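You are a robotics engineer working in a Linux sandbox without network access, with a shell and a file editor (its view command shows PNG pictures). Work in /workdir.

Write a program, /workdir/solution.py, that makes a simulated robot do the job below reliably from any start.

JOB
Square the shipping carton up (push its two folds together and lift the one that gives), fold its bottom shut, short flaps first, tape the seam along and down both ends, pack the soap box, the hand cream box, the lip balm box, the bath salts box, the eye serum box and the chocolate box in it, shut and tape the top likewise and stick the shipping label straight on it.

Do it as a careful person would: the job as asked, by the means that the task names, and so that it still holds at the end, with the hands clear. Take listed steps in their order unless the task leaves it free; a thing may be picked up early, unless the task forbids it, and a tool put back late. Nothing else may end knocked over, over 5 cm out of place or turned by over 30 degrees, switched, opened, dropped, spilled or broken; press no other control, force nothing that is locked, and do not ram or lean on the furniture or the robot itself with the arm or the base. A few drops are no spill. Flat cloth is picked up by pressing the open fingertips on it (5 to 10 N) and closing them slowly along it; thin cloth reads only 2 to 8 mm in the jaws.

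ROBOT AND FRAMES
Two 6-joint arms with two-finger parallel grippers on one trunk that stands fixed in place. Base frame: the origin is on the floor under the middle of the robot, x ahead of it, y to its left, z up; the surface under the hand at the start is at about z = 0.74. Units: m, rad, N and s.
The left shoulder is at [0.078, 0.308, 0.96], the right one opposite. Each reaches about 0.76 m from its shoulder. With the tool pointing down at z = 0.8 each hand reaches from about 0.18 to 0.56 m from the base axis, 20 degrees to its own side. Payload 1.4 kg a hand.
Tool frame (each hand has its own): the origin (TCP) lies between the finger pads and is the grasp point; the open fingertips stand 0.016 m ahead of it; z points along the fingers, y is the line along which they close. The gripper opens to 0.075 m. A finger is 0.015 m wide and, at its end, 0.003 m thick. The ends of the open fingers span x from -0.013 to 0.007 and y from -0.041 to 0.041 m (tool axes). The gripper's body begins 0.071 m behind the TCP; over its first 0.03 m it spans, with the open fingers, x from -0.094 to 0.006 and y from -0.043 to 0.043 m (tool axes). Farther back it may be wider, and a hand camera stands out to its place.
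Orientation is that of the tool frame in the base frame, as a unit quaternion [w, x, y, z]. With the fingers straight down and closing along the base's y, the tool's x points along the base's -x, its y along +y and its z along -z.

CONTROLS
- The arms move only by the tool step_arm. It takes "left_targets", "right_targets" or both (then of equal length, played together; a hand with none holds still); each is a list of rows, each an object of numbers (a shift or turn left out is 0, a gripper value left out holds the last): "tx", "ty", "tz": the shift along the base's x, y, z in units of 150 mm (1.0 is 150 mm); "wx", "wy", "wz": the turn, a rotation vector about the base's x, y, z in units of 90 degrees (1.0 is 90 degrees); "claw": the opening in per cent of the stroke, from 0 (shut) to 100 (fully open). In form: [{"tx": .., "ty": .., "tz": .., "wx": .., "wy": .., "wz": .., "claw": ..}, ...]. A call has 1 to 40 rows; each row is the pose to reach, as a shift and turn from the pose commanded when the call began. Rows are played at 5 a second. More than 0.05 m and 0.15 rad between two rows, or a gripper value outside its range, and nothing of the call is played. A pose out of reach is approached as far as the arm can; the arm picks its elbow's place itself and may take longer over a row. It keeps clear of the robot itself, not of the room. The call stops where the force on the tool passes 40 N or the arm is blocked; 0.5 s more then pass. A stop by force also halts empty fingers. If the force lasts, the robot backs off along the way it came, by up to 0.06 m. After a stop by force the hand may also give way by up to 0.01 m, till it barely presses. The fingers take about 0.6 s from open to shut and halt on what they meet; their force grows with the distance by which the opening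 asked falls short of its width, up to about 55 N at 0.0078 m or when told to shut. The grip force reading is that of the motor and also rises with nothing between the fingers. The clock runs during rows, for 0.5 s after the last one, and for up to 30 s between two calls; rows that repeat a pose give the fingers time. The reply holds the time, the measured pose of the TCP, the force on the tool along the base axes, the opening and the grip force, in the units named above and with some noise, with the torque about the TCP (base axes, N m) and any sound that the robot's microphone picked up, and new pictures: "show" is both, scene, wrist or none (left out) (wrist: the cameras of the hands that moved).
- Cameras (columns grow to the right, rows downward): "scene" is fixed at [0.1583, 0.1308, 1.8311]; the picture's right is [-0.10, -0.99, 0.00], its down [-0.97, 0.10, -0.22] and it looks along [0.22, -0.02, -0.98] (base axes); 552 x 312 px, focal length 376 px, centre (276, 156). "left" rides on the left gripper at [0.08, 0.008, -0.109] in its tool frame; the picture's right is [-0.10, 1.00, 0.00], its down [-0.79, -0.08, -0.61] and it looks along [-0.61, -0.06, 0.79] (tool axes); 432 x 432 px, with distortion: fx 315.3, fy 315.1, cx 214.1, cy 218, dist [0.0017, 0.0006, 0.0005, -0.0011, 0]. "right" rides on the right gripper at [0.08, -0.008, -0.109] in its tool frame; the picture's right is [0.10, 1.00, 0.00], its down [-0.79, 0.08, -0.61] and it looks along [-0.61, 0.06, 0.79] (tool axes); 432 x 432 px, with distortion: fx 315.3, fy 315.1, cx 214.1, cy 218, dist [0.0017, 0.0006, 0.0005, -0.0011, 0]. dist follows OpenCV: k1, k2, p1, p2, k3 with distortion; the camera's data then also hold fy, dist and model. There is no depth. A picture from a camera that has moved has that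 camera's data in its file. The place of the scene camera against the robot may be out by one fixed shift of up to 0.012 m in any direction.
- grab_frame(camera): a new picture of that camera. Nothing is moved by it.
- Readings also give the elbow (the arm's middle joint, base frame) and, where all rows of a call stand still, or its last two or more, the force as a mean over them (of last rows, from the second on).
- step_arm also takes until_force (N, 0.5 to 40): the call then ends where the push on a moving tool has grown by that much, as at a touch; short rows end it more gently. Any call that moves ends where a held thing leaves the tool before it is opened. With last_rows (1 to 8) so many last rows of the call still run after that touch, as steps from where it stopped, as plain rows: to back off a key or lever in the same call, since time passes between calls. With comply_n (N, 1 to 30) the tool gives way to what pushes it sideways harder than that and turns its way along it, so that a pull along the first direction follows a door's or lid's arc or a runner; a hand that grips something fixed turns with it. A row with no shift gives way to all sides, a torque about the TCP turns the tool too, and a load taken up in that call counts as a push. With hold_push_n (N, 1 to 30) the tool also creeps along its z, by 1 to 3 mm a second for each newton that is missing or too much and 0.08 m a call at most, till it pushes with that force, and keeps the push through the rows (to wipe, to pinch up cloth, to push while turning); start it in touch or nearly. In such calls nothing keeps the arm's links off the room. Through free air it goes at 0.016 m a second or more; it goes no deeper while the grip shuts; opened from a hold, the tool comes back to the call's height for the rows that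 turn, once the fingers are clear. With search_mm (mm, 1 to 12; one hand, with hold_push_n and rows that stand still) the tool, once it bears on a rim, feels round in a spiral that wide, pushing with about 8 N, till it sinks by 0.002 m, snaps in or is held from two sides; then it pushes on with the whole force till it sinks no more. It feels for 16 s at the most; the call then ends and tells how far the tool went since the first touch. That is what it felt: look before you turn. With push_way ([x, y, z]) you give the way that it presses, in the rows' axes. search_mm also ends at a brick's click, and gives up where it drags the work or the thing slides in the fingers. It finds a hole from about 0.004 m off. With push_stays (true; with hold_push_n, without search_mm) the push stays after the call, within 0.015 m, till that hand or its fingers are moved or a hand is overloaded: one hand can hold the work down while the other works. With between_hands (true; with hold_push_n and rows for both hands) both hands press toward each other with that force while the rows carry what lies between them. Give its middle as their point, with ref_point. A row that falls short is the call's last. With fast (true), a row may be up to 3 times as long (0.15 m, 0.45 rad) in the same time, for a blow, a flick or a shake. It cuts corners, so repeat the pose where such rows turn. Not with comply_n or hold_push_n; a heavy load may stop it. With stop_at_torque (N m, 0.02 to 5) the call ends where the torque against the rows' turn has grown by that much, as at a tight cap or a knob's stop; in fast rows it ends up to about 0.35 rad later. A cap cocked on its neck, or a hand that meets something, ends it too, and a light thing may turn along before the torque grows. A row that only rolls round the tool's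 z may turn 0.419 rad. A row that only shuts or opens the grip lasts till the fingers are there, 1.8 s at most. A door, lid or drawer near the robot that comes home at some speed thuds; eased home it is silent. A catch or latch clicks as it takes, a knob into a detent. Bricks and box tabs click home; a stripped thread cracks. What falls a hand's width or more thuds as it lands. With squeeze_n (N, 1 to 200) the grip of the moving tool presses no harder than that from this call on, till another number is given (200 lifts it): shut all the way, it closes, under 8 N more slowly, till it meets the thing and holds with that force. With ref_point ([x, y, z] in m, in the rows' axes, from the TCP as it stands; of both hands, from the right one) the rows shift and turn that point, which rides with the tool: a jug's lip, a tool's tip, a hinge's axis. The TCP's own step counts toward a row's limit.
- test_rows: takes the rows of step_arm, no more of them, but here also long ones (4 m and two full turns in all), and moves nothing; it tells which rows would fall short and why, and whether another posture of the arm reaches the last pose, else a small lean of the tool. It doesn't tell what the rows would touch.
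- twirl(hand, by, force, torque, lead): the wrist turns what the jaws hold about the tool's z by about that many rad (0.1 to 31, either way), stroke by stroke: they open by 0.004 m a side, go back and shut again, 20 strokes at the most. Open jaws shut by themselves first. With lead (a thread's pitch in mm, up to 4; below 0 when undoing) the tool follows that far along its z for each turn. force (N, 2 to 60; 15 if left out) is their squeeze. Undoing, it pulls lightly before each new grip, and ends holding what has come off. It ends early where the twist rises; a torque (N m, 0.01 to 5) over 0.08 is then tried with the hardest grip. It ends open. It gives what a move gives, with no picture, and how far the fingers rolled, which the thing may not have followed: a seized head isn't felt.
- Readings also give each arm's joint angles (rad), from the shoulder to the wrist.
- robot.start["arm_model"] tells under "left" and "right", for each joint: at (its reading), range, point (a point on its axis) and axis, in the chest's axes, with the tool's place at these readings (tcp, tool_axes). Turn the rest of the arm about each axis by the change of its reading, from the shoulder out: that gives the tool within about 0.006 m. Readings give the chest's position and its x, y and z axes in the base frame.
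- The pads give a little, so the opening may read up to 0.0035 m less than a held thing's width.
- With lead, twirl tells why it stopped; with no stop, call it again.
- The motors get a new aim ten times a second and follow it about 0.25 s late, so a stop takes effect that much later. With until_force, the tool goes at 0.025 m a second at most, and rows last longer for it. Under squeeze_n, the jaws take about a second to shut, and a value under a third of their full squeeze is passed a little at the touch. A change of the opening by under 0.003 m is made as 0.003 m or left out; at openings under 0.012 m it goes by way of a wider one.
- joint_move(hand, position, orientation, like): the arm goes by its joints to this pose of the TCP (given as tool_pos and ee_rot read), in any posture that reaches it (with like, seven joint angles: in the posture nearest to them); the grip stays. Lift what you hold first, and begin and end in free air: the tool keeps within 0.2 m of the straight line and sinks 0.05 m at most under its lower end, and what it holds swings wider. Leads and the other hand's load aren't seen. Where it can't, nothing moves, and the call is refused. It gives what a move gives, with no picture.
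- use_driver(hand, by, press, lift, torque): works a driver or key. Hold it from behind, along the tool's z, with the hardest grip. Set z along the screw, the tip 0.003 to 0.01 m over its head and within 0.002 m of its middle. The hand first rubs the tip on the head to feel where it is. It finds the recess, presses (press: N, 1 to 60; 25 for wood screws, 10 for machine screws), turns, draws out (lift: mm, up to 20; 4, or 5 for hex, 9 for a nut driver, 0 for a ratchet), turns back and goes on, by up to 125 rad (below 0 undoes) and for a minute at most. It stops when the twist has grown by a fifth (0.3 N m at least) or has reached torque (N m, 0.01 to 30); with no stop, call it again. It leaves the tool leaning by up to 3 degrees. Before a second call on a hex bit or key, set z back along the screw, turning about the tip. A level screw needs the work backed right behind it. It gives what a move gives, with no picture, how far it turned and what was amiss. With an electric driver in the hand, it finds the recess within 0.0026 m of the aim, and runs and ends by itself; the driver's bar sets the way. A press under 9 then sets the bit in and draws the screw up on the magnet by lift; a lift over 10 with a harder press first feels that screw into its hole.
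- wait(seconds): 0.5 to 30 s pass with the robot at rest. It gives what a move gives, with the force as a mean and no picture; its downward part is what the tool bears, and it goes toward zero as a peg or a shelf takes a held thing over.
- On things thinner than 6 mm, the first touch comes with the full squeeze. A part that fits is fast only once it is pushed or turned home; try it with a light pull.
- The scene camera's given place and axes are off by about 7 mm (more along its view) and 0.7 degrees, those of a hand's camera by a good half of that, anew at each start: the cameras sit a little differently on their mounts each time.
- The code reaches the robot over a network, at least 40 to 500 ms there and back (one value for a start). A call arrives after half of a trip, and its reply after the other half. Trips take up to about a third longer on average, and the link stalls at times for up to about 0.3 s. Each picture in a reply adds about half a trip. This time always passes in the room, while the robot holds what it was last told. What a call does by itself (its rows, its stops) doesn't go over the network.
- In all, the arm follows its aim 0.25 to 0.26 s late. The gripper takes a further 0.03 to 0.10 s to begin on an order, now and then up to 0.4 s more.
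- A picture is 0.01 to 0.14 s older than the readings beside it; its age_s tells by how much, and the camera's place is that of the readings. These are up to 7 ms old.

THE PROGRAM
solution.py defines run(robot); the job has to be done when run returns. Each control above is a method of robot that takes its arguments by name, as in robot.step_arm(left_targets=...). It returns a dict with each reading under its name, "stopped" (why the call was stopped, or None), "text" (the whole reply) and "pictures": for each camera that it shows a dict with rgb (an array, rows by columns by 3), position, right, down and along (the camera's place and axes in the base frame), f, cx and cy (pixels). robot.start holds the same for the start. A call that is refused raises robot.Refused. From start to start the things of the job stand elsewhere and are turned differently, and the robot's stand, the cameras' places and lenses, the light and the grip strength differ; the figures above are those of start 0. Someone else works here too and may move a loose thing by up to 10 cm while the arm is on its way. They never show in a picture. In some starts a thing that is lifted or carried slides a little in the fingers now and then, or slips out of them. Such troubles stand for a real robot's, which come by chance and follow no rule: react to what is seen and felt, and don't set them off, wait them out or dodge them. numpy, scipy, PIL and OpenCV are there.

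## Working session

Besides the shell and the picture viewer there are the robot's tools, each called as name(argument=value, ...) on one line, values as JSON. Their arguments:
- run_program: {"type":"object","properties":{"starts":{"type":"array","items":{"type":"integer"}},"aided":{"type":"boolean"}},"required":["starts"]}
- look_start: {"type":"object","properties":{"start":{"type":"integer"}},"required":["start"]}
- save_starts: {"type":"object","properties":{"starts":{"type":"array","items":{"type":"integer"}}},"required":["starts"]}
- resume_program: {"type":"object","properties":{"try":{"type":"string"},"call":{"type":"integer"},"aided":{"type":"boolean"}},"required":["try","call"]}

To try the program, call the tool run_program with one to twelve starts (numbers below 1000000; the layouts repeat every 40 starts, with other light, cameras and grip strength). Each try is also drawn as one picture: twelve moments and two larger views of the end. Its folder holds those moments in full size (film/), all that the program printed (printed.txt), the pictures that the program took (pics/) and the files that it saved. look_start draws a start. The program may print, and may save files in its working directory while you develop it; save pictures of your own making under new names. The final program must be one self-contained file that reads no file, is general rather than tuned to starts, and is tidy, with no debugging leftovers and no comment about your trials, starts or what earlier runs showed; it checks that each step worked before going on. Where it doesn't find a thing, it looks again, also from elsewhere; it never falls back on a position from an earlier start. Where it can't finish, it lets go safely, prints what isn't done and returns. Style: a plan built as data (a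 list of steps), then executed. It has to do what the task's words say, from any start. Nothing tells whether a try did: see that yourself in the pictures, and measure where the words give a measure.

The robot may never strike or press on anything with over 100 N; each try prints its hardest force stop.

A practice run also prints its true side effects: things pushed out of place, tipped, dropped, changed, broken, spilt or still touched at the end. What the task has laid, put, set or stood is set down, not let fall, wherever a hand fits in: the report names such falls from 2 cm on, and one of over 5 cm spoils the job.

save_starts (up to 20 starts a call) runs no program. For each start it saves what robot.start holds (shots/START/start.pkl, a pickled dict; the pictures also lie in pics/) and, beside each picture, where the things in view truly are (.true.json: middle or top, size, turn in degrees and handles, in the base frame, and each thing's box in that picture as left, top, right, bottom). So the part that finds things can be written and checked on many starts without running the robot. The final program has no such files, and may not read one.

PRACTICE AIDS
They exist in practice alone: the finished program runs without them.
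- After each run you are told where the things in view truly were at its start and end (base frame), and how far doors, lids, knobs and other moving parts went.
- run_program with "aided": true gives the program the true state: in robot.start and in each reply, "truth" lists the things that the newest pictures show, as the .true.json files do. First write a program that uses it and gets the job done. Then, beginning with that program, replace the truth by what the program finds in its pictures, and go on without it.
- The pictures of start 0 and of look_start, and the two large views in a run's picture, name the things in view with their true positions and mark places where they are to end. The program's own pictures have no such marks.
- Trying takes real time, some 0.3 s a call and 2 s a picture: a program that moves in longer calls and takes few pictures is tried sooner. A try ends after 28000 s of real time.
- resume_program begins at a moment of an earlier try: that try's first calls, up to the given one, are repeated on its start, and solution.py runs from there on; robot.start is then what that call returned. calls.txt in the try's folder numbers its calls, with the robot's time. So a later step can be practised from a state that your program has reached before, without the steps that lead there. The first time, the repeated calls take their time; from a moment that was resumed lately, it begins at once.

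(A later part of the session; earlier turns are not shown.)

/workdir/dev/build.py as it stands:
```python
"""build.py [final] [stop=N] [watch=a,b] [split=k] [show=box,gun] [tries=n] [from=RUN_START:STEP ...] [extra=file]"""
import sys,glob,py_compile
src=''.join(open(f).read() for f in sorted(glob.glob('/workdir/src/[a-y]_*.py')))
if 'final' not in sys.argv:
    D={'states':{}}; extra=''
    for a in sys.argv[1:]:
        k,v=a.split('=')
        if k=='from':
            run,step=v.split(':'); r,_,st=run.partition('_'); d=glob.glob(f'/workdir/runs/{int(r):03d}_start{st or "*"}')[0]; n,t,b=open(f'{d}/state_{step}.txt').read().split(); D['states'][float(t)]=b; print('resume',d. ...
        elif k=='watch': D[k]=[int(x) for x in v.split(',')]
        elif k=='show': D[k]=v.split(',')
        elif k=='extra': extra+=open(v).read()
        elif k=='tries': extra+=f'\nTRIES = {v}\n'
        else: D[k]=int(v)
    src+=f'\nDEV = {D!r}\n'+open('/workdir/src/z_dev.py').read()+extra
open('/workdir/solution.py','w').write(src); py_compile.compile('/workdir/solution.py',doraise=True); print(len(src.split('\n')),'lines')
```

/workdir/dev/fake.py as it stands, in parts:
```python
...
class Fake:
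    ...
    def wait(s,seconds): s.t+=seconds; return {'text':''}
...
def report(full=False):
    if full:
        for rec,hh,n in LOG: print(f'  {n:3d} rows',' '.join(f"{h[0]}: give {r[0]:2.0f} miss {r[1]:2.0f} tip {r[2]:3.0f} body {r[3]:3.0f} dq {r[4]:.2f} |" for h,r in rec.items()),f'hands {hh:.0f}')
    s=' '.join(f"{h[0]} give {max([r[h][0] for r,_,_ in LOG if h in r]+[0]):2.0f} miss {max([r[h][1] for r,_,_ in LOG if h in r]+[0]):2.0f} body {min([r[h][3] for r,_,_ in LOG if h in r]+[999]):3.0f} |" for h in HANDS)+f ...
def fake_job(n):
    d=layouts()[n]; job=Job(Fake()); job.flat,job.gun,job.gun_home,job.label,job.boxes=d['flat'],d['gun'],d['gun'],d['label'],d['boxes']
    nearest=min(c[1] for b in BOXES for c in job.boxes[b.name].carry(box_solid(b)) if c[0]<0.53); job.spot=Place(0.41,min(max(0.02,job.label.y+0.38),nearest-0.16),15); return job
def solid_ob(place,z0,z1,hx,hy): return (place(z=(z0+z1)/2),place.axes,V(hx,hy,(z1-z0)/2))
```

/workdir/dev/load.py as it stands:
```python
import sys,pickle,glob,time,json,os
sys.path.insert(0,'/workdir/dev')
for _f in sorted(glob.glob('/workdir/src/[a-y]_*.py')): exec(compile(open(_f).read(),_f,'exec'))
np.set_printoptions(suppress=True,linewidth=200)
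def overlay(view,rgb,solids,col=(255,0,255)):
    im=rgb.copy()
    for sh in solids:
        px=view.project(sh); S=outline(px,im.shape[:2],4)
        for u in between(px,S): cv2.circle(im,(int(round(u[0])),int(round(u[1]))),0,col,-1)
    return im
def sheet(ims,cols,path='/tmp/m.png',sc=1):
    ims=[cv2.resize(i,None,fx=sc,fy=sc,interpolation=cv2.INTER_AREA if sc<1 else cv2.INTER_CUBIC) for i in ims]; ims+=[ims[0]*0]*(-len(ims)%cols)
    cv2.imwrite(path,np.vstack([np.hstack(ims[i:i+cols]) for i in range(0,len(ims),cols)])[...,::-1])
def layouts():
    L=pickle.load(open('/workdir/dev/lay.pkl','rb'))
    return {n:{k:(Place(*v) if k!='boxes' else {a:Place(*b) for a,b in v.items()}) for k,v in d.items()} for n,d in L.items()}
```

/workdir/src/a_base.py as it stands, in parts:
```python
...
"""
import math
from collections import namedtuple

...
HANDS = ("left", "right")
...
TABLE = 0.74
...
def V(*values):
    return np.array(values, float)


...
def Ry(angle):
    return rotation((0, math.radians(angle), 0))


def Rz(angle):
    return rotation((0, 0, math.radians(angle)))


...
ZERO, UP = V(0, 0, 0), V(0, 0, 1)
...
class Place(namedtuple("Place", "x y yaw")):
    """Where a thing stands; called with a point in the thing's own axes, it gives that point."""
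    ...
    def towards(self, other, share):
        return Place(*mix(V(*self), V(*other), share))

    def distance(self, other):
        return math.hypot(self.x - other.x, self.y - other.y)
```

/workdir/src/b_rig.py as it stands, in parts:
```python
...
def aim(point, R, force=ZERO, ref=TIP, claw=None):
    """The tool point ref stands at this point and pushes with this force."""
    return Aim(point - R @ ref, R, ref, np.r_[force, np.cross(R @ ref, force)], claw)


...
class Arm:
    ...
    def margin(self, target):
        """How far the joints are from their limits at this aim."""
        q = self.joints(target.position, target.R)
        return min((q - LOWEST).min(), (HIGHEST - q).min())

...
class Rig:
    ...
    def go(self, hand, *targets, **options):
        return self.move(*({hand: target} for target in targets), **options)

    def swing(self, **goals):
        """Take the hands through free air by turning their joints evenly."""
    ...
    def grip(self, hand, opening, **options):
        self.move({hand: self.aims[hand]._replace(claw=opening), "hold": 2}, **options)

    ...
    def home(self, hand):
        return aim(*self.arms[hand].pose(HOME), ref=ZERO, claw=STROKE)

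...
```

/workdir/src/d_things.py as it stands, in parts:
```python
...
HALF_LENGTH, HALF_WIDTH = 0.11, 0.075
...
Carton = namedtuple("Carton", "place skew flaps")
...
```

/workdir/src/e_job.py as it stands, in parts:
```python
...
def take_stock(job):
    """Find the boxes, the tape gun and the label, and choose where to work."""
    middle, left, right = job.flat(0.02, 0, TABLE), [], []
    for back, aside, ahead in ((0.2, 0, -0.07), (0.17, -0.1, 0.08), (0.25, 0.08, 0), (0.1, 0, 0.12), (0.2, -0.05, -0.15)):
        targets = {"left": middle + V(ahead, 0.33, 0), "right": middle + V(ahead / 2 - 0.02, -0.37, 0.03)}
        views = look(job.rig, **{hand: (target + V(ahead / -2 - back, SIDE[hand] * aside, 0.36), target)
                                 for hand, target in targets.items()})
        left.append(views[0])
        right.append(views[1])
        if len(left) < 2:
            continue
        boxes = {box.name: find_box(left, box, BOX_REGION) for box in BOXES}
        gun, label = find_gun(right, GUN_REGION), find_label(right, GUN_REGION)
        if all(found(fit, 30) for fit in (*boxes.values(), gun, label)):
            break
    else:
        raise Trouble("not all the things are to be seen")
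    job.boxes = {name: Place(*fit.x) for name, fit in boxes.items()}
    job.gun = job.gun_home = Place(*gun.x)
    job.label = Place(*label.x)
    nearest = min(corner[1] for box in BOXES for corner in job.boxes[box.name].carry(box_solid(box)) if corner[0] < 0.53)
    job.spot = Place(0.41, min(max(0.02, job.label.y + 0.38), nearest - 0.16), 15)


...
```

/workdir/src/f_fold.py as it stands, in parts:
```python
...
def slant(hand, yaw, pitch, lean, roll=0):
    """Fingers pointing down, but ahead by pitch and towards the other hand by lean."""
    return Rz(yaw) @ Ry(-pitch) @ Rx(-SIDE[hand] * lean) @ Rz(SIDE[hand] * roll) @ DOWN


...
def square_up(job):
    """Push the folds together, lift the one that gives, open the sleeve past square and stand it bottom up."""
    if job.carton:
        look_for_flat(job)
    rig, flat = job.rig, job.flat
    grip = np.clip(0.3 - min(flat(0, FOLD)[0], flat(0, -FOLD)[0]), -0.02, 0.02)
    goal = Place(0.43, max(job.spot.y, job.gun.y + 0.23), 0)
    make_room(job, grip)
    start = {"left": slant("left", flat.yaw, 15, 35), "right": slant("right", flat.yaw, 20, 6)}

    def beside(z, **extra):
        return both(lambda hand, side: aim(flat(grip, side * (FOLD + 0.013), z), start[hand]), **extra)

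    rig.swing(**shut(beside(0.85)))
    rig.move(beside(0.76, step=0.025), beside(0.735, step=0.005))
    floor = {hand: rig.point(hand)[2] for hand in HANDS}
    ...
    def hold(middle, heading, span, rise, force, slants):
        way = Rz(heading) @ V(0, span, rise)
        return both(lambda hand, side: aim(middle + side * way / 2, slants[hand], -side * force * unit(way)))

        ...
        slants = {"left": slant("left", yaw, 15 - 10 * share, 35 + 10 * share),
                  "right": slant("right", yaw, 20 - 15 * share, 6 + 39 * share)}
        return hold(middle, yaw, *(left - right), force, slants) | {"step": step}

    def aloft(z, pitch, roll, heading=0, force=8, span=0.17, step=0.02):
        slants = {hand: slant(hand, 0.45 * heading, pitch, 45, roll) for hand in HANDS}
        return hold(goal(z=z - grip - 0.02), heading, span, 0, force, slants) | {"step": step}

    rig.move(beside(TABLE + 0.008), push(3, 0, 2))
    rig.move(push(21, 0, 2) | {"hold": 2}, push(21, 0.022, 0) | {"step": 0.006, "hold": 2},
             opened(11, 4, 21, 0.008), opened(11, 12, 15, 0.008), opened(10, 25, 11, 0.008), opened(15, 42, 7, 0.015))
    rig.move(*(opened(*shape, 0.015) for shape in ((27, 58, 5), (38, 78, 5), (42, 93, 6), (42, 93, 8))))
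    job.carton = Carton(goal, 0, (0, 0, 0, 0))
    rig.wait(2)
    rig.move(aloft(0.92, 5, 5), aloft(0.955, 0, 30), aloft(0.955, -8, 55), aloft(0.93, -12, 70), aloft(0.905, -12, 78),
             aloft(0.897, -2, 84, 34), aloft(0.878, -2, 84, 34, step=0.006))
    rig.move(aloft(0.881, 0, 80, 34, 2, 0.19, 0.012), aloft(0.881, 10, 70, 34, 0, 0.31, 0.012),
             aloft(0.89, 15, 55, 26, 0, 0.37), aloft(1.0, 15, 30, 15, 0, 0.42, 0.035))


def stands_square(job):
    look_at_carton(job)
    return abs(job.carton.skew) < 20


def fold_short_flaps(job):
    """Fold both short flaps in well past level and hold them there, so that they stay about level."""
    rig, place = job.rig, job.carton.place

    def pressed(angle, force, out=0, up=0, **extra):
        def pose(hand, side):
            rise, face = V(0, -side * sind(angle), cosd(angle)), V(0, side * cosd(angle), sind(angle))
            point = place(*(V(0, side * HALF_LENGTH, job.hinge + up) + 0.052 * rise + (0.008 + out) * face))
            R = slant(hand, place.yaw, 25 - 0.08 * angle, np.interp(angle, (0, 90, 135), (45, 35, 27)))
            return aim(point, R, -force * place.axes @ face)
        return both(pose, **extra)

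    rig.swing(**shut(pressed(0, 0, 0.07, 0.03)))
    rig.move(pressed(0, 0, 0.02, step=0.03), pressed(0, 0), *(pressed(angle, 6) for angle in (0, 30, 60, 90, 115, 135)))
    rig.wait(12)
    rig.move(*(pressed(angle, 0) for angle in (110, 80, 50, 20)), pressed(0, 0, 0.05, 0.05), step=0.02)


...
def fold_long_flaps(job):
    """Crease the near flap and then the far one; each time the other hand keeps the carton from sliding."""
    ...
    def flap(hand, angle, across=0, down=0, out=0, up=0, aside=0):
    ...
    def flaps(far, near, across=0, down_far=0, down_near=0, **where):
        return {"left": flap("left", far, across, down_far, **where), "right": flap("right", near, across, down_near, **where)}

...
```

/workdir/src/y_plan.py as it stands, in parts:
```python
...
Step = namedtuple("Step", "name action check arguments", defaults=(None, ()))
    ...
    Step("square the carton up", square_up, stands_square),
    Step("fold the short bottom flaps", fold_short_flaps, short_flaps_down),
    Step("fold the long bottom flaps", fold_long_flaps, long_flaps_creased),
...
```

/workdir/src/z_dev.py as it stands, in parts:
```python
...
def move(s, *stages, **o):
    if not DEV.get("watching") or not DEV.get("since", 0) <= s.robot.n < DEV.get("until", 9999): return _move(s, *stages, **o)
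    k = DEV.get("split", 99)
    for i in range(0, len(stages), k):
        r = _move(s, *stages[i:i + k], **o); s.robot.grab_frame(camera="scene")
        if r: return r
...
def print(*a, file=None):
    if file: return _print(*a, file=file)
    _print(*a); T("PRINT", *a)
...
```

View /tmp/m.png

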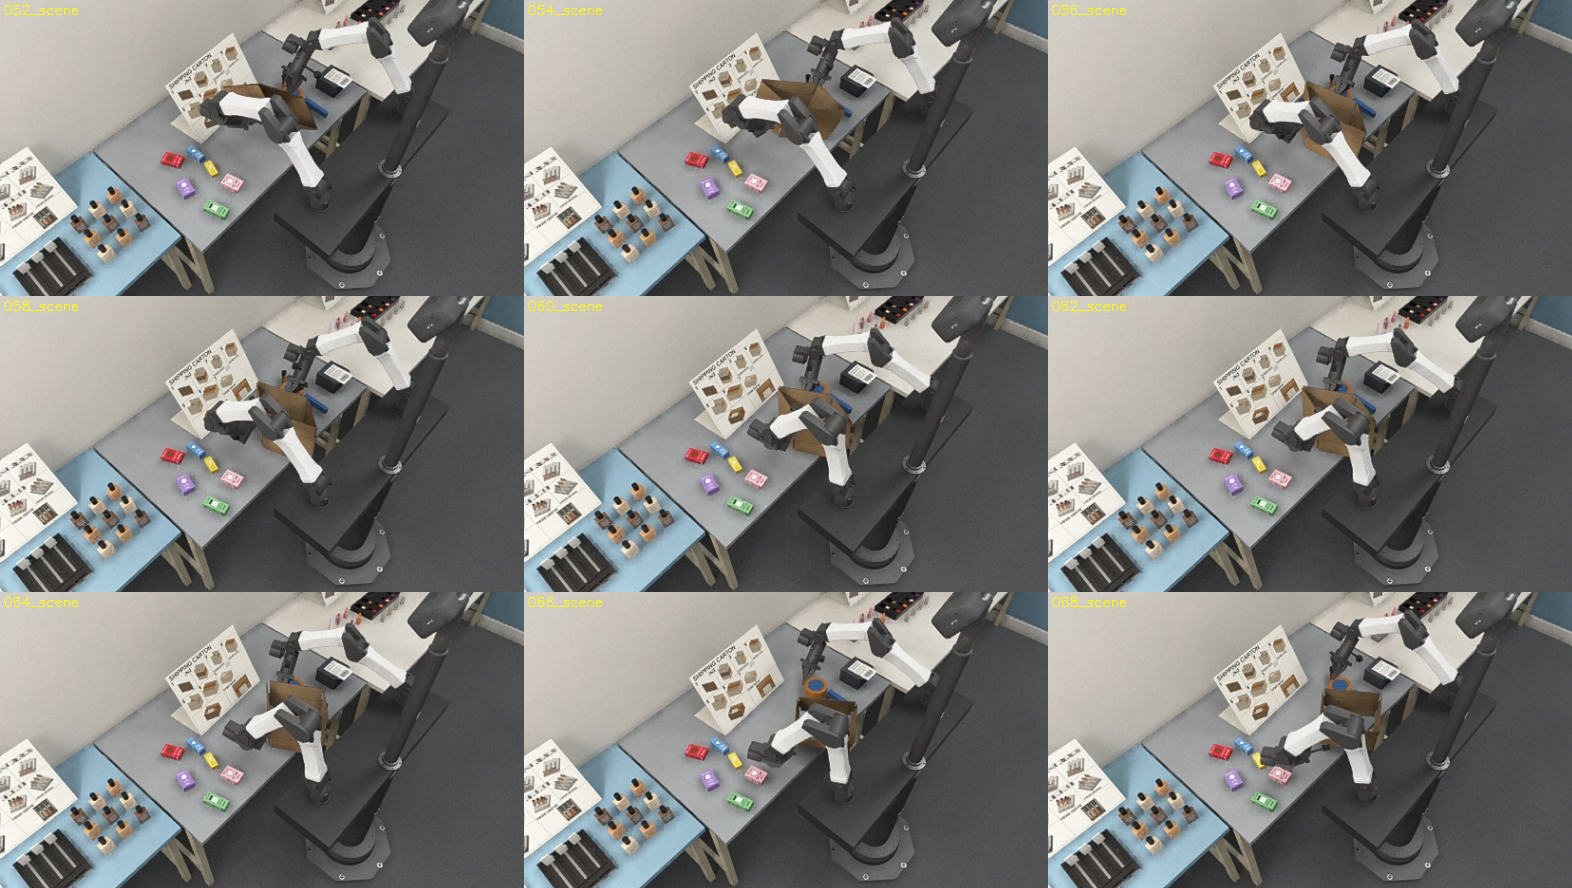

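```bash
cd /workdir
python3 - <<'E'
p='src/f_fold.py'; s=open(p).read()
old=s[s.index("    def aloft("):s.index("    rig.move(beside(TABLE + 0.008), push")]
new='''    def aloft(z, pitch, roll, force=8, span=0.17, step=0.02):
        slants = {hand: slant(hand, 0, pitch, 45, roll) for hand in HANDS}
        return hold(goal(z=z - grip - 0.02), 0, span, 0, force, slants) | {"step": step}

'''
s=s.replace(old,new)
old=s[s.index("    job.carton = Carton(goal"):s.index("def stands_square")]
new='''    job.carton = Carton(goal._replace(yaw=-33), 0, (0, 0, 0, 0))
    rig.wait(2)
    rig.move(aloft(0.92, 5, 5), aloft(0.95, -5, 20), aloft(0.952, -18, 35), aloft(0.93, -22, 42, step=0.01),
             aloft(0.905, -22, 48, step=0.008), aloft(0.88, -22, 52, step=0.006))
    rig.move(aloft(0.882, -18, 52, 2, 0.19, 0.012), aloft(0.882, 0, 45, 0, 0.31, 0.012), aloft(0.89, 10, 35, 0, 0.37),
             aloft(1.0, 15, 20, 0, 0.42, 0.035))


'''
s=s.replace(old,new)
s=s.replace("    goal = Place(0.43, max(job.spot.y, job.gun.y + 0.23), 0)\n","    goal = Place(0.42, max(job.spot.y, job.gun.y + 0.22), 0)\n")
s=s.replace('''def fold_short_flaps(job):''','''def is_at(job, goal):
    return job.carton.place.distance(goal) < 0.015 and abs(job.carton.place.yaw - goal.yaw) < 5


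def haul(job, goal):
    """Pinch a long flap that stands up, and slide the carton by it to the goal."""
    rig, (place, skew, flaps) = job.rig, job.carton
    if is_at(job, goal):
        return

    def pinch(at, up, hand, side, roll, lean):
        hinge, bend = side * HALF_WIDTH * Rz(skew)[:, 0] + V(side * 0.002, 0, job.hinge), Ry(-side * flaps[2 + (side < 0)])
        return aim(at(*(hinge + bend @ UP * (0.06 + up))), at.axes @ bend @ slant(hand, 0, 0, lean, roll), ref=ZERO)

    way = max(itertools.product(HANDS, (1, -1), (-90, 90), (5, 25)),
              key=lambda way: min(rig.arms[way[0]].margin(pinch(at, 0.05, *way)) for at in (place, goal)))
    hand = way[0]
    rig.swing(**{other: rig.home(other) for other in HANDS} | {hand: pinch(place, 0.07, *way)._replace(claw=0.05)})
    rig.go(hand, pinch(place, 0, *way), step=0.02)
    rig.grip(hand, 0)
    rig.go(hand, *(pinch(place.towards(goal, share), 0.004, *way) for share in np.linspace(0, 1, 5)), pinch(goal, 0, *way))
    rig.grip(hand, 0.04)
    rig.go(hand, pinch(goal, 0.07, *way), step=0.02)
    job.carton = job.carton._replace(place=goal)


def folding_spot(job):
    return Place(0.42, max(job.spot.y, job.gun.y + 0.21), 10)


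def haul_to_fold(job):
    haul(job, folding_spot(job))


def ready_to_fold(job):
    look_at_carton(job)
    return is_at(job, folding_spot(job))


def fold_short_flaps(job):''')
open(p,'w').write(s)
p='src/a_base.py'; s=open(p).read(); s=s.replace("import math\n","import itertools\nimport math\n"); open(p,'w').write(s)
p='src/y_plan.py'; s=open(p).read()
s=s.replace('''    Step("fold the short bottom''','''    Step("bring the carton into place", haul_to_fold, ready_to_fold),
    Step("fold the short bottom''')
open(p,'w').write(s)
E
cat > /tmp/t.py <<'E'
exec(open('/workdir/dev/fake.py').read())
def nolook(job,*a,**k): pass
look_at_carton=nolook
for n in (8,13,24,20,6,34,3,15):
    job=fake_job(n)
    try: square_up(job)
    except Trouble as e: print(e)
    print(n,'spot',V(*job.spot).round(2),'sq',report(n==8))
    job.carton=job.carton._replace(place=job.carton.place._replace(yaw=-40))
    haul_to_fold(job); print('   haul',V(*job.carton.place).round(2),report())
    for yaw in (0,10,15):
        job.carton=job.carton._replace(place=job.carton.place._replace(yaw=yaw))
        fold_short_flaps(job); a=report(); fold_long_flaps(job); print('   ',yaw,a,' || ',report())
E
python3 /tmp/t.py
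```

```text
   18 rows l: give  0 miss  0 tip 107 body 128 dq 0.05 | r: give  0 miss  0 tip 107 body 128 dq 0.09 | hands 196
   24 rows l: give  0 miss  0 tip  12 body  33 dq 0.09 | r: give  0 miss  0 tip  12 body  33 dq 0.08 | hands 195
   10 rows l: give  0 miss  0 tip  82 body 105 dq 0.09 | r: give  0 miss  0 tip  89 body 110 dq 0.03 | hands 253
    9 rows l: give  0 miss  0 tip  -8 body   7 dq 0.08 | r: give  0 miss  0 tip  -8 body  14 dq 0.07 | hands 371
    4 rows l: give  0 miss  0 tip  -8 body   7 dq 0.03 | r: give  0 miss  0 tip  -7 body  15 dq 0.02 | hands 364
   27 rows l: give  0 miss  0 tip  -8 body   7 dq 0.03 | r: give  0 miss  0 tip  -7 body  15 dq 0.05 | hands 332
   12 rows l: give  0 miss  0 tip  60 body  75 dq 0.04 | r: give  0 miss  0 tip  95 body 115 dq 0.05 | hands 164
   23 rows l: give  4 miss  0 tip 132 body 122 dq 0.09 | r: give  0 miss  0 tip 132 body 122 dq 0.08 | hands 160
   14 rows l: give  1 miss  0 tip 133 body 124 dq 0.10 | r: give  0 miss  0 tip 133 body 124 dq 0.10 | hands 170
8 spot [ 0.41  0.06 15.  ] sq l give  4 miss  0 body   7 | r give  0 miss  0 body  14 | hands 160
   haul [ 0.42  0.1  10.  ] l give  4 miss  0 body 162 | r give  0 miss  0 body 178 | hands 187
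    0 l give  0 miss  0 body 134 | r give  0 miss  0 body 134 | hands 111  ||  l give  0 miss  0 body 181 | r give  0 miss  0 body  23 | hands 47
    10 l give  0 miss  0 body 115 | r give  0 miss  0 body 119 | hands 111  ||  l give  0 miss  0 body 168 | r give  0 miss  0 body  23 | hands 47
    15 l give  0 miss  0 body 107 | r give  0 miss  0 body 122 | hands 111  ||  l give  0 miss  0 body 158 | r give  0 miss  0 body  24 | hands 47
13 spot [ 0.41  0.02 15.  ] sq l give  0 miss  0 body   7 | r give  0 miss  0 body  14 | hands 160
   haul [ 0.42  0.02 10.  ] l give  0 miss  0 body 180 | r give  0 miss  0 body 156 | hands 127
    0 l give  0 miss  0 body 134 | r give  0 miss  0 body 134 | hands 111  ||  l give  0 miss  0 body 181 | r give  0 miss  0 body  23 | hands 47
    10 l give  0 miss  0 body 115 | r give  0 miss  0 body 122 | hands 111  ||  l give  0 miss  0 body 168 | r give  0 miss  0 body  23 | hands 47
    15 l give  0 miss  0 body 107 | r give  0 miss  0 body 124 | hands 111  ||  l give  0 miss  0 body 158 | r give  0 miss  0 body  24 | hands 47
24 spot [ 0.41  0.02 15.  ] sq l give  7 miss  0 body   7 | r give 18 miss  0 body  10 | hands 160
   haul [ 0.42  0.02 10.  ] l give  0 miss  0 body 173 | r give  0 miss  0 body 156 | hands 131
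    0 l give  0 miss  0 body 134 | r give  0 miss  0 body 134 | hands 111  ||  l give  0 miss  0 body 181 | r give  0 miss  0 body  23 | hands 47
    10 l give  0 miss  0 body 115 | r give  0 miss  0 body 122 | hands 111  ||  l give  0 miss  0 body 168 | r give  0 miss  0 body  23 | hands 47
    15 l give  0 miss  0 body 107 | r give  0 miss  0 body 124 | hands 111  ||  l give  0 miss  0 body 158 | r give  0 miss  0 body  24 | hands 47
20 spot [ 0.41  0.02 15.  ] sq l give 24 miss  0 body   8 | r give  0 miss  0 body  14 | hands 160
   haul [ 0.42  0.02 10.  ] l give  0 miss  0 body 174 | r give  0 miss  0 body 156 | hands 131
    0 l give  0 miss  0 body 134 | r give  0 miss  0 body 134 | hands 111  ||  l give  0 miss  0 body 181 | r give  0 miss  0 body  23 | hands 47
    10 l give  0 miss  0 body 115 | r give  0 miss  0 body 122 | hands 111  ||  l give  0 miss  0 body 168 | r give  0 miss  0 body  23 | hands 47
    15 l give  0 miss  0 body 107 | r give  0 miss  0 body 124 | hands 111  ||  l give  0 miss  0 body 158 | r give  0 miss  0 body  24 | hands 47
6 spot [ 0.41  0.02 15.  ] sq l give  0 miss  0 body   7 | r give  2 miss  0 body  14 | hands 160
   haul [ 0.42  0.02 10.  ] l give  0 miss  0 body 180 | r give  0 miss  0 body 156 | hands 127
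    0 l give  0 miss  0 body 134 | r give  0 miss  0 body 134 | hands 111  ||  l give  0 miss  0 body 181 | r give  0 miss  0 body  23 | hands 47
    10 l give  0 miss  0 body 115 | r give  0 miss  0 body 122 | hands 111  ||  l give  0 miss  0 body 168 | r give  0 miss  0 body  23 | hands 47
    15 l give  0 miss  0 body 107 | r give  0 miss  0 body 124 | hands 111  ||  l give  0 miss  0 body 158 | r give  0 miss  0 body  24 | hands 47
34 spot [ 0.41  0.   15.  ] sq l give 18 miss  0 body  10 | r give  0 miss  0 body  14 | hands 160
   haul [ 0.42  0.   10.  ] l give  0 miss  0 body 179 | r give  0 miss  0 body 156 | hands 137
    0 l give  0 miss  0 body 134 | r give  0 miss  0 body 134 | hands 111  ||  l give  0 miss  0 body 181 | r give  0 miss  0 body  23 | hands 47
    10 l give  0 miss  0 body 115 | r give  0 miss  0 body 122 | hands 111  ||  l give  0 miss  0 body 168 | r give  0 miss  0 body  23 | hands 47
    15 l give  0 miss  0 body 107 | r give  0 miss  0 body 125 | hands 111  ||  l give  0 miss  0 body 158 | r give  0 miss  0 body  24 | hands 47
3 spot [ 0.41  0.02 15.  ] sq l give  0 miss  0 body   7 | r give  0 miss  0 body  14 | hands 160
   haul [ 0.42  0.02 10.  ] l give  0 miss  0 body 180 | r give  0 miss  0 body 156 | hands 127
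    0 l give  0 miss  0 body 134 | r give  0 miss  0 body 134 | hands 111  ||  l give  0 miss  0 body 181 | r give  0 miss  0 body  23 | hands 47
    10 l give  0 miss  0 body 115 | r give  0 miss  0 body 122 | hands 111  ||  l give  0 miss  0 body 168 | r give  0 miss  0 body  23 | hands 47
    15 l give  0 miss  0 body 107 | r give  0 miss  0 body 124 | hands 111  ||  l give  0 miss  0 body 158 | r give  0 miss  0 body  24 | hands 47
15 spot [ 0.41 -0.01 15.  ] sq l give  0 miss  0 body   7 | r give  0 miss  0 body  14 | hands 160
   haul [ 0.42 -0.01 10.  ] l give  0 miss  0 body 179 | r give  0 miss  0 body 156 | hands 147
    0 l give  0 miss  0 body 134 | r give  0 miss  0 body 134 | hands 111  ||  l give  0 miss  0 body 181 | r give  0 miss  0 body  23 | hands 47
    10 l give  0 miss  0 body 115 | r give  0 miss  0 body 123 | hands 111  ||  l give  0 miss  0 body 168 | r give  0 miss  0 body  23 | hands 47
    15 l give  0 miss  0 body 107 | r give  0 miss  0 body 125 | hands 111  ||  l give  0 miss  0 body 158 | r give  0 miss  0 body  24 | hands 47
```

```bash
cd /workdir; sed -i 's/return Place(0.42, max(job.spot.y, job.gun.y + 0.21), 10)/return job.spot._replace(y=max(job.spot.y, job.gun.y + 0.21))/' src/f_fold.py; sed -i 's/job.spot = Place(0.41,/job.spot = Place(0.415,/' src/e_job.py; sed -i 's/Place(0.41,min/Place(0.415,min/' dev/fake.py; python3 dev/build.py tries=1 watch=2
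```

```text
1212 lines
```

run_program(starts=[8,24,34], aided=true)

```text
start 8: the program ran to its end; ended at 113 s after 51 calls; force stops 0; side effects: none; picture: runs/066_start8/film.png
truly, at the start (base frame, m): shipping carton middle [0.471, 0.225, 0.742], turned -83.0 degrees; soap box middle [0.407, 0.404, 0.754], turned -78.0 degrees; hand cream box middle [0.37, 0.532, 0.755], turned -74.0 degrees; lip balm box middle [0.522, 0.413, 0.752], turned -108.0 degrees; bath salts box middle [0.531, 0.547, 0.756], turned -106.0 degrees; eye serum box middle [0.625, 0.405, 0.756], turned -90.0 degrees; chocolate box middle [0.678, 0.488, 0.751], turned -66.0 degrees; shipping label middle [0.41, -0.317, 0.815], turned -89.0 degrees; shipping carton back bottom flap middle [0.404, 0.066, 0.751], turned to 0.0 degrees (shut 90.0, open 0.0); shipping carton left bottom flap middle [0.385, 0.25, 0.748], turned to 0.0 degrees (shut 90.0, open 0.0); shipping carton front bottom flap middle [0.386, 0.215, 0.742], turned to 0.0 degrees (shut 90.0, open 0.0); shipping carton back wall middle [0.49, 0.077, 0.751], turned to 178.0 degrees (shut 90.0, open 0.0); shipping carton left wall middle [0.467, 0.26, 0.748], turned to 2.0 degrees (shut 90.0, open 0.0); blue tape gun middle [0.485, -0.108, 0.769], turned 0.0 degrees; shipping carton left top flap middle [0.549, 0.27, 0.748], turned to 0.0 degrees (shut 90.0, open 0.0); shipping carton back top flap middle [0.575, 0.087, 0.751], turned to 0.0 degrees (shut 90.0, open 0.0)
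truly, at the end (base frame, m): shipping carton middle [0.396, 0.1, 0.856], turned -125.0 degrees; soap box middle [0.407, 0.405, 0.754], turned -77.0 degrees; shipping carton inside top [0.443, 0.068, 0.922], turned -125.0 degrees; hand cream box middle [0.37, 0.532, 0.755], turned -74.0 degrees; lip balm box middle [0.522, 0.413, 0.752], turned -108.0 degrees; bath salts box middle [0.531, 0.547, 0.756], turned -106.0 degrees; eye serum box middle [0.625, 0.405, 0.756], turned -90.0 degrees; chocolate box middle [0.678, 0.488, 0.751], turned -66.0 degrees; shipping label middle [0.41, -0.317, 0.815], turned -89.0 degrees; shipping carton right bottom flap middle [0.366, -0.017, 0.96], turned to 0.1 degrees (shut 90.0, open 0.0); shipping carton back bottom flap middle [0.487, 0.034, 0.991], turned to 0.0 degrees (shut 90.0, open 0.0); shipping carton left bottom flap middle [0.494, 0.167, 0.96], turned to 0.0 degrees (shut 90.0, open 0.0); shipping carton right wall middle [0.391, -0.034, 0.883], turned to 89.1 degrees (shut 90.0, open 0.0); shipping carton front bottom flap middle [0.371, 0.118, 0.936], turned to 0.1 degrees (shut 90.0, open 0.0); shipping carton back wall middle [0.513, 0.017, 0.911], turned to 90.9 degrees (shut 90.0, open 0.0); shipping carton left wall middle [0.518, 0.15, 0.883], turned to 89.1 degrees (shut 90.0, open 0.0)
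truly, parts that move: shipping carton back bottom flap turns from 90 (shut) to 0 (open) degrees: 0 at the start, 0 to 0 on the way, 0 at the end; shipping carton left bottom flap turns from 90 (shut) to 0 (open) degrees: 0 at the start, 0 to 0 on the way, 0 at the end; shipping carton front bottom flap turns from 90 (shut) to 0 (open) degrees: 0 at the start, 0 to 0.1 on the way, 0.1 at the end; shipping carton back wall turns from 90 (shut) to 0 (open) degrees: 178 at the start, 45 to 178 on the way, 90.9 at the end; shipping carton left wall turns from 90 (shut) to 0 (open) degrees: 2 at the start, 2 to 135 on the way, 89.1 at the end; shipping carton left top flap turns from 90 (shut) to 0 (open) degrees: 0 at the start, 0 to 0 on the way, 0 at the end; shipping carton back top flap turns from 90 (shut) to 0 (open) degrees: 0 at the start, 0 to 0 on the way, 0 at the end; shipping carton right bottom flap turns from 90 (shut) to 0 (open) degrees: -0 at the start, -0 to 0.3 on the way, 0.1 at the end
square the carton up: the carton does not stand as it should
FAILED 2 square the carton up

start 24: the program ran to its end; ended at 94 s after 48 calls; force stops 0; side effects: none; picture: runs/066_start24/film.png
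truly, at the start (base frame, m): shipping carton middle [0.439, 0.121, 0.742], turned -127.0 degrees; soap box middle [0.268, 0.345, 0.754], turned -103.0 degrees; shipping carton inside top [0.406, 0.147, 0.818], turned -127.0 degrees; hand cream box middle [0.268, 0.435, 0.755], turned -78.0 degrees; lip balm box middle [0.39, 0.38, 0.752], turned -104.0 degrees; bath salts box middle [0.42, 0.486, 0.756], turned -77.0 degrees; eye serum box middle [0.545, 0.405, 0.756], turned -80.0 degrees; chocolate box middle [0.535, 0.502, 0.751], turned -80.0 degrees; shipping carton back bottom flap middle [0.28, 0.054, 0.751], turned to 0.0 degrees (shut 90.0, open 0.0); shipping carton back wall middle [0.348, 0.002, 0.751], turned to 178.0 degrees (shut 90.0, open 0.0); shipping carton back top flap middle [0.417, -0.051, 0.751], turned to 0.0 degrees (shut 90.0, open 0.0); shipping carton front bottom flap middle [0.37, 0.173, 0.742], turned to 0.0 degrees (shut 90.0, open 0.0); shipping carton left bottom flap middle [0.395, 0.199, 0.748], turned to 0.0 degrees (shut 90.0, open 0.0); blue tape gun middle [0.392, -0.204, 0.769], turned -4.0 degrees; shipping carton left wall middle [0.46, 0.149, 0.748], turned to 2.0 degrees (shut 90.0, open 0.0); shipping carton front top flap middle [0.508, 0.069, 0.742], turned to 0.0 degrees (shut 90.0, open 0.0)
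truly, at the end (base frame, m): soap box middle [0.268, 0.345, 0.754], turned -103.0 degrees; hand cream box middle [0.268, 0.435, 0.755], turned -78.0 degrees; lip balm box middle [0.39, 0.38, 0.752], turned -104.0 degrees; bath salts box middle [0.42, 0.486, 0.756], turned -77.0 degrees; eye serum box middle [0.545, 0.405, 0.756], turned -80.0 degrees; chocolate box middle [0.535, 0.502, 0.751], turned -80.0 degrees; shipping label middle [0.365, -0.361, 0.815], turned -94.0 degrees; shipping carton back wall middle [0.406, 0.018, 0.895], turned to 89.0 degrees (shut 90.0, open 0.0); shipping carton back bottom flap middle [0.319, 0.017, 0.895], turned to 0.0 degrees (shut 90.0, open 0.0); shipping carton right wall middle [0.406, -0.096, 0.819], turned to 91.0 degrees (shut 90.0, open 0.0); shipping carton back top flap middle [0.492, 0.018, 0.895], turned to 0.0 degrees (shut 90.0, open 0.0); shipping carton left wall middle [0.405, 0.128, 0.819], turned to 91.0 degrees (shut 90.0, open 0.0); shipping carton right top flap middle [0.489, -0.095, 0.819], turned to -0.0 degrees (shut 90.0, open 0.0); shipping carton left bottom flap middle [0.323, 0.128, 0.819], turned to 0.0 degrees (shut 90.0, open 0.0); shipping carton right bottom flap middle [0.324, -0.096, 0.819], turned to 0.4 degrees (shut 90.0, open 0.0); shipping carton left top flap middle [0.488, 0.128, 0.819], turned to -0.0 degrees (shut 90.0, open 0.0)
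truly, parts that move: shipping carton back bottom flap turns from 90 (shut) to 0 (open) degrees: 0 at the start, 0 to 0 on the way, 0 at the end; shipping carton back wall turns from 90 (shut) to 0 (open) degrees: 178 at the start, 45 to 178 on the way, 89 at the end; shipping carton back top flap turns from 90 (shut) to 0 (open) degrees: 0 at the start, 0 to 0 on the way, 0 at the end; shipping carton front bottom flap turns from 90 (shut) to 0 (open) degrees: 0 at the start, 0 to 0.1 on the way, 0.1 at the end; shipping carton left bottom flap turns from 90 (shut) to 0 (open) degrees: 0 at the start, 0 to 0 on the way, 0 at the end; shipping carton left wall turns from 90 (shut) to 0 (open) degrees: 2 at the start, 2 to 135 on the way, 91 at the end; shipping carton front top flap turns from 90 (shut) to 0 (open) degrees: 0 at the start, 0 to 1.3 on the way, 1.3 at the end; shipping carton right bottom flap turns from 90 (shut) to 0 (open) degrees: -0 at the start, -0 to 0.4 on the way, 0.4 at the end
square the carton up: the carton does not stand as it should
FAILED 2 square the carton up

start 34: the program ran to its end; ended at 111 s after 53 calls; force stops 0; side effects: none; picture: runs/066_start34/film.png
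truly, at the start (base frame, m): shipping carton middle [0.354, 0.054, 0.742], turned -76.0 degrees; soap box middle [0.316, 0.227, 0.754], turned -87.0 degrees; shipping carton inside top [0.313, 0.044, 0.818], turned -76.0 degrees; hand cream box middle [0.276, 0.3, 0.755], turned -86.0 degrees; lip balm box middle [0.457, 0.24, 0.752], turned -99.0 degrees; bath salts box middle [0.423, 0.326, 0.756], turned -105.0 degrees; eye serum box middle [0.536, 0.172, 0.756], turned -99.0 degrees; chocolate box middle [0.568, 0.31, 0.751], turned -122.0 degrees; shipping label middle [0.392, -0.525, 0.815], turned -76.0 degrees; shipping carton front bottom flap middle [0.271, 0.033, 0.742], turned to 0.0 degrees (shut 90.0, open 0.0); shipping carton back bottom flap middle [0.306, -0.112, 0.751], turned to 0.0 degrees (shut 90.0, open 0.0); shipping carton left bottom flap middle [0.266, 0.068, 0.748], turned to 0.0 degrees (shut 90.0, open 0.0); shipping carton back wall middle [0.39, -0.092, 0.751], turned to 178.0 degrees (shut 90.0, open 0.0); shipping carton left wall middle [0.346, 0.088, 0.748], turned to 2.0 degrees (shut 90.0, open 0.0); shipping carton left top flap middle [0.426, 0.107, 0.748], turned to 0.0 degrees (shut 90.0, open 0.0); shipping carton front top flap middle [0.438, 0.074, 0.742], turned to 0.0 degrees (shut 90.0, open 0.0)
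truly, at the end (base frame, m): soap box middle [0.315, 0.232, 0.754], turned -90.0 degrees; shipping carton inside top [0.313, 0.055, 0.818], turned -77.0 degrees; hand cream box middle [0.276, 0.3, 0.755], turned -86.0 degrees; lip balm box middle [0.457, 0.24, 0.752], turned -99.0 degrees; bath salts box middle [0.423, 0.326, 0.756], turned -105.0 degrees; eye serum box middle [0.536, 0.172, 0.756], turned -99.0 degrees; chocolate box middle [0.568, 0.31, 0.751], turned -122.0 degrees; shipping label middle [0.392, -0.525, 0.815], turned -76.0 degrees; shipping carton left top flap middle [0.427, 0.116, 0.748], turned to -0.2 degrees (shut 90.0, open 0.0); shipping carton back wall middle [0.386, -0.082, 0.751], turned to 178.0 degrees (shut 90.0, open 0.0); shipping carton left wall middle [0.346, 0.098, 0.748], turned to 2.0 degrees (shut 90.0, open 0.0); shipping carton back bottom flap middle [0.302, -0.101, 0.751], turned to 0.2 degrees (shut 90.0, open 0.0); shipping carton front top flap middle [0.438, 0.083, 0.742], turned to 0.3 degrees (shut 90.0, open 0.0); shipping carton back top flap middle [0.471, -0.064, 0.751], turned to 0.3 degrees (shut 90.0, open 0.0); blue tape gun middle [0.39, -0.343, 0.769], turned 10.0 degrees; shipping carton left bottom flap middle [0.266, 0.08, 0.748], turned to 0.0 degrees (shut 90.0, open 0.0)
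truly, parts that move: shipping carton front bottom flap turns from 90 (shut) to 0 (open) degrees: 0 at the start, 0 to 0.4 on the way, 0.4 at the end; shipping carton back bottom flap turns from 90 (shut) to 0 (open) degrees: 0 at the start, 0 to 0.2 on the way, 0.2 at the end; shipping carton left bottom flap turns from 90 (shut) to 0 (open) degrees: 0 at the start, 0 to 0 on the way, 0 at the end; shipping carton back wall turns from 90 (shut) to 0 (open) degrees: 178 at the start, 178 to 178 on the way, 178 at the end; shipping carton left wall turns from 90 (shut) to 0 (open) degrees: 2 at the start, 2 to 2 on the way, 2 at the end; shipping carton left top flap turns from 90 (shut) to 0 (open) degrees: 0 at the start, -0.2 to 0 on the way, -0.2 at the end; shipping carton front top flap turns from 90 (shut) to 0 (open) degrees: 0 at the start, 0 to 0.3 on the way, 0.3 at the end; shipping carton right bottom flap turns from 90 (shut) to 0 (open) degrees: -0 at the start, -0 to 0.2 on the way, 0.2 at the end
square the carton up: the carton does not stand as it should
FAILED 2 square the carton up
```

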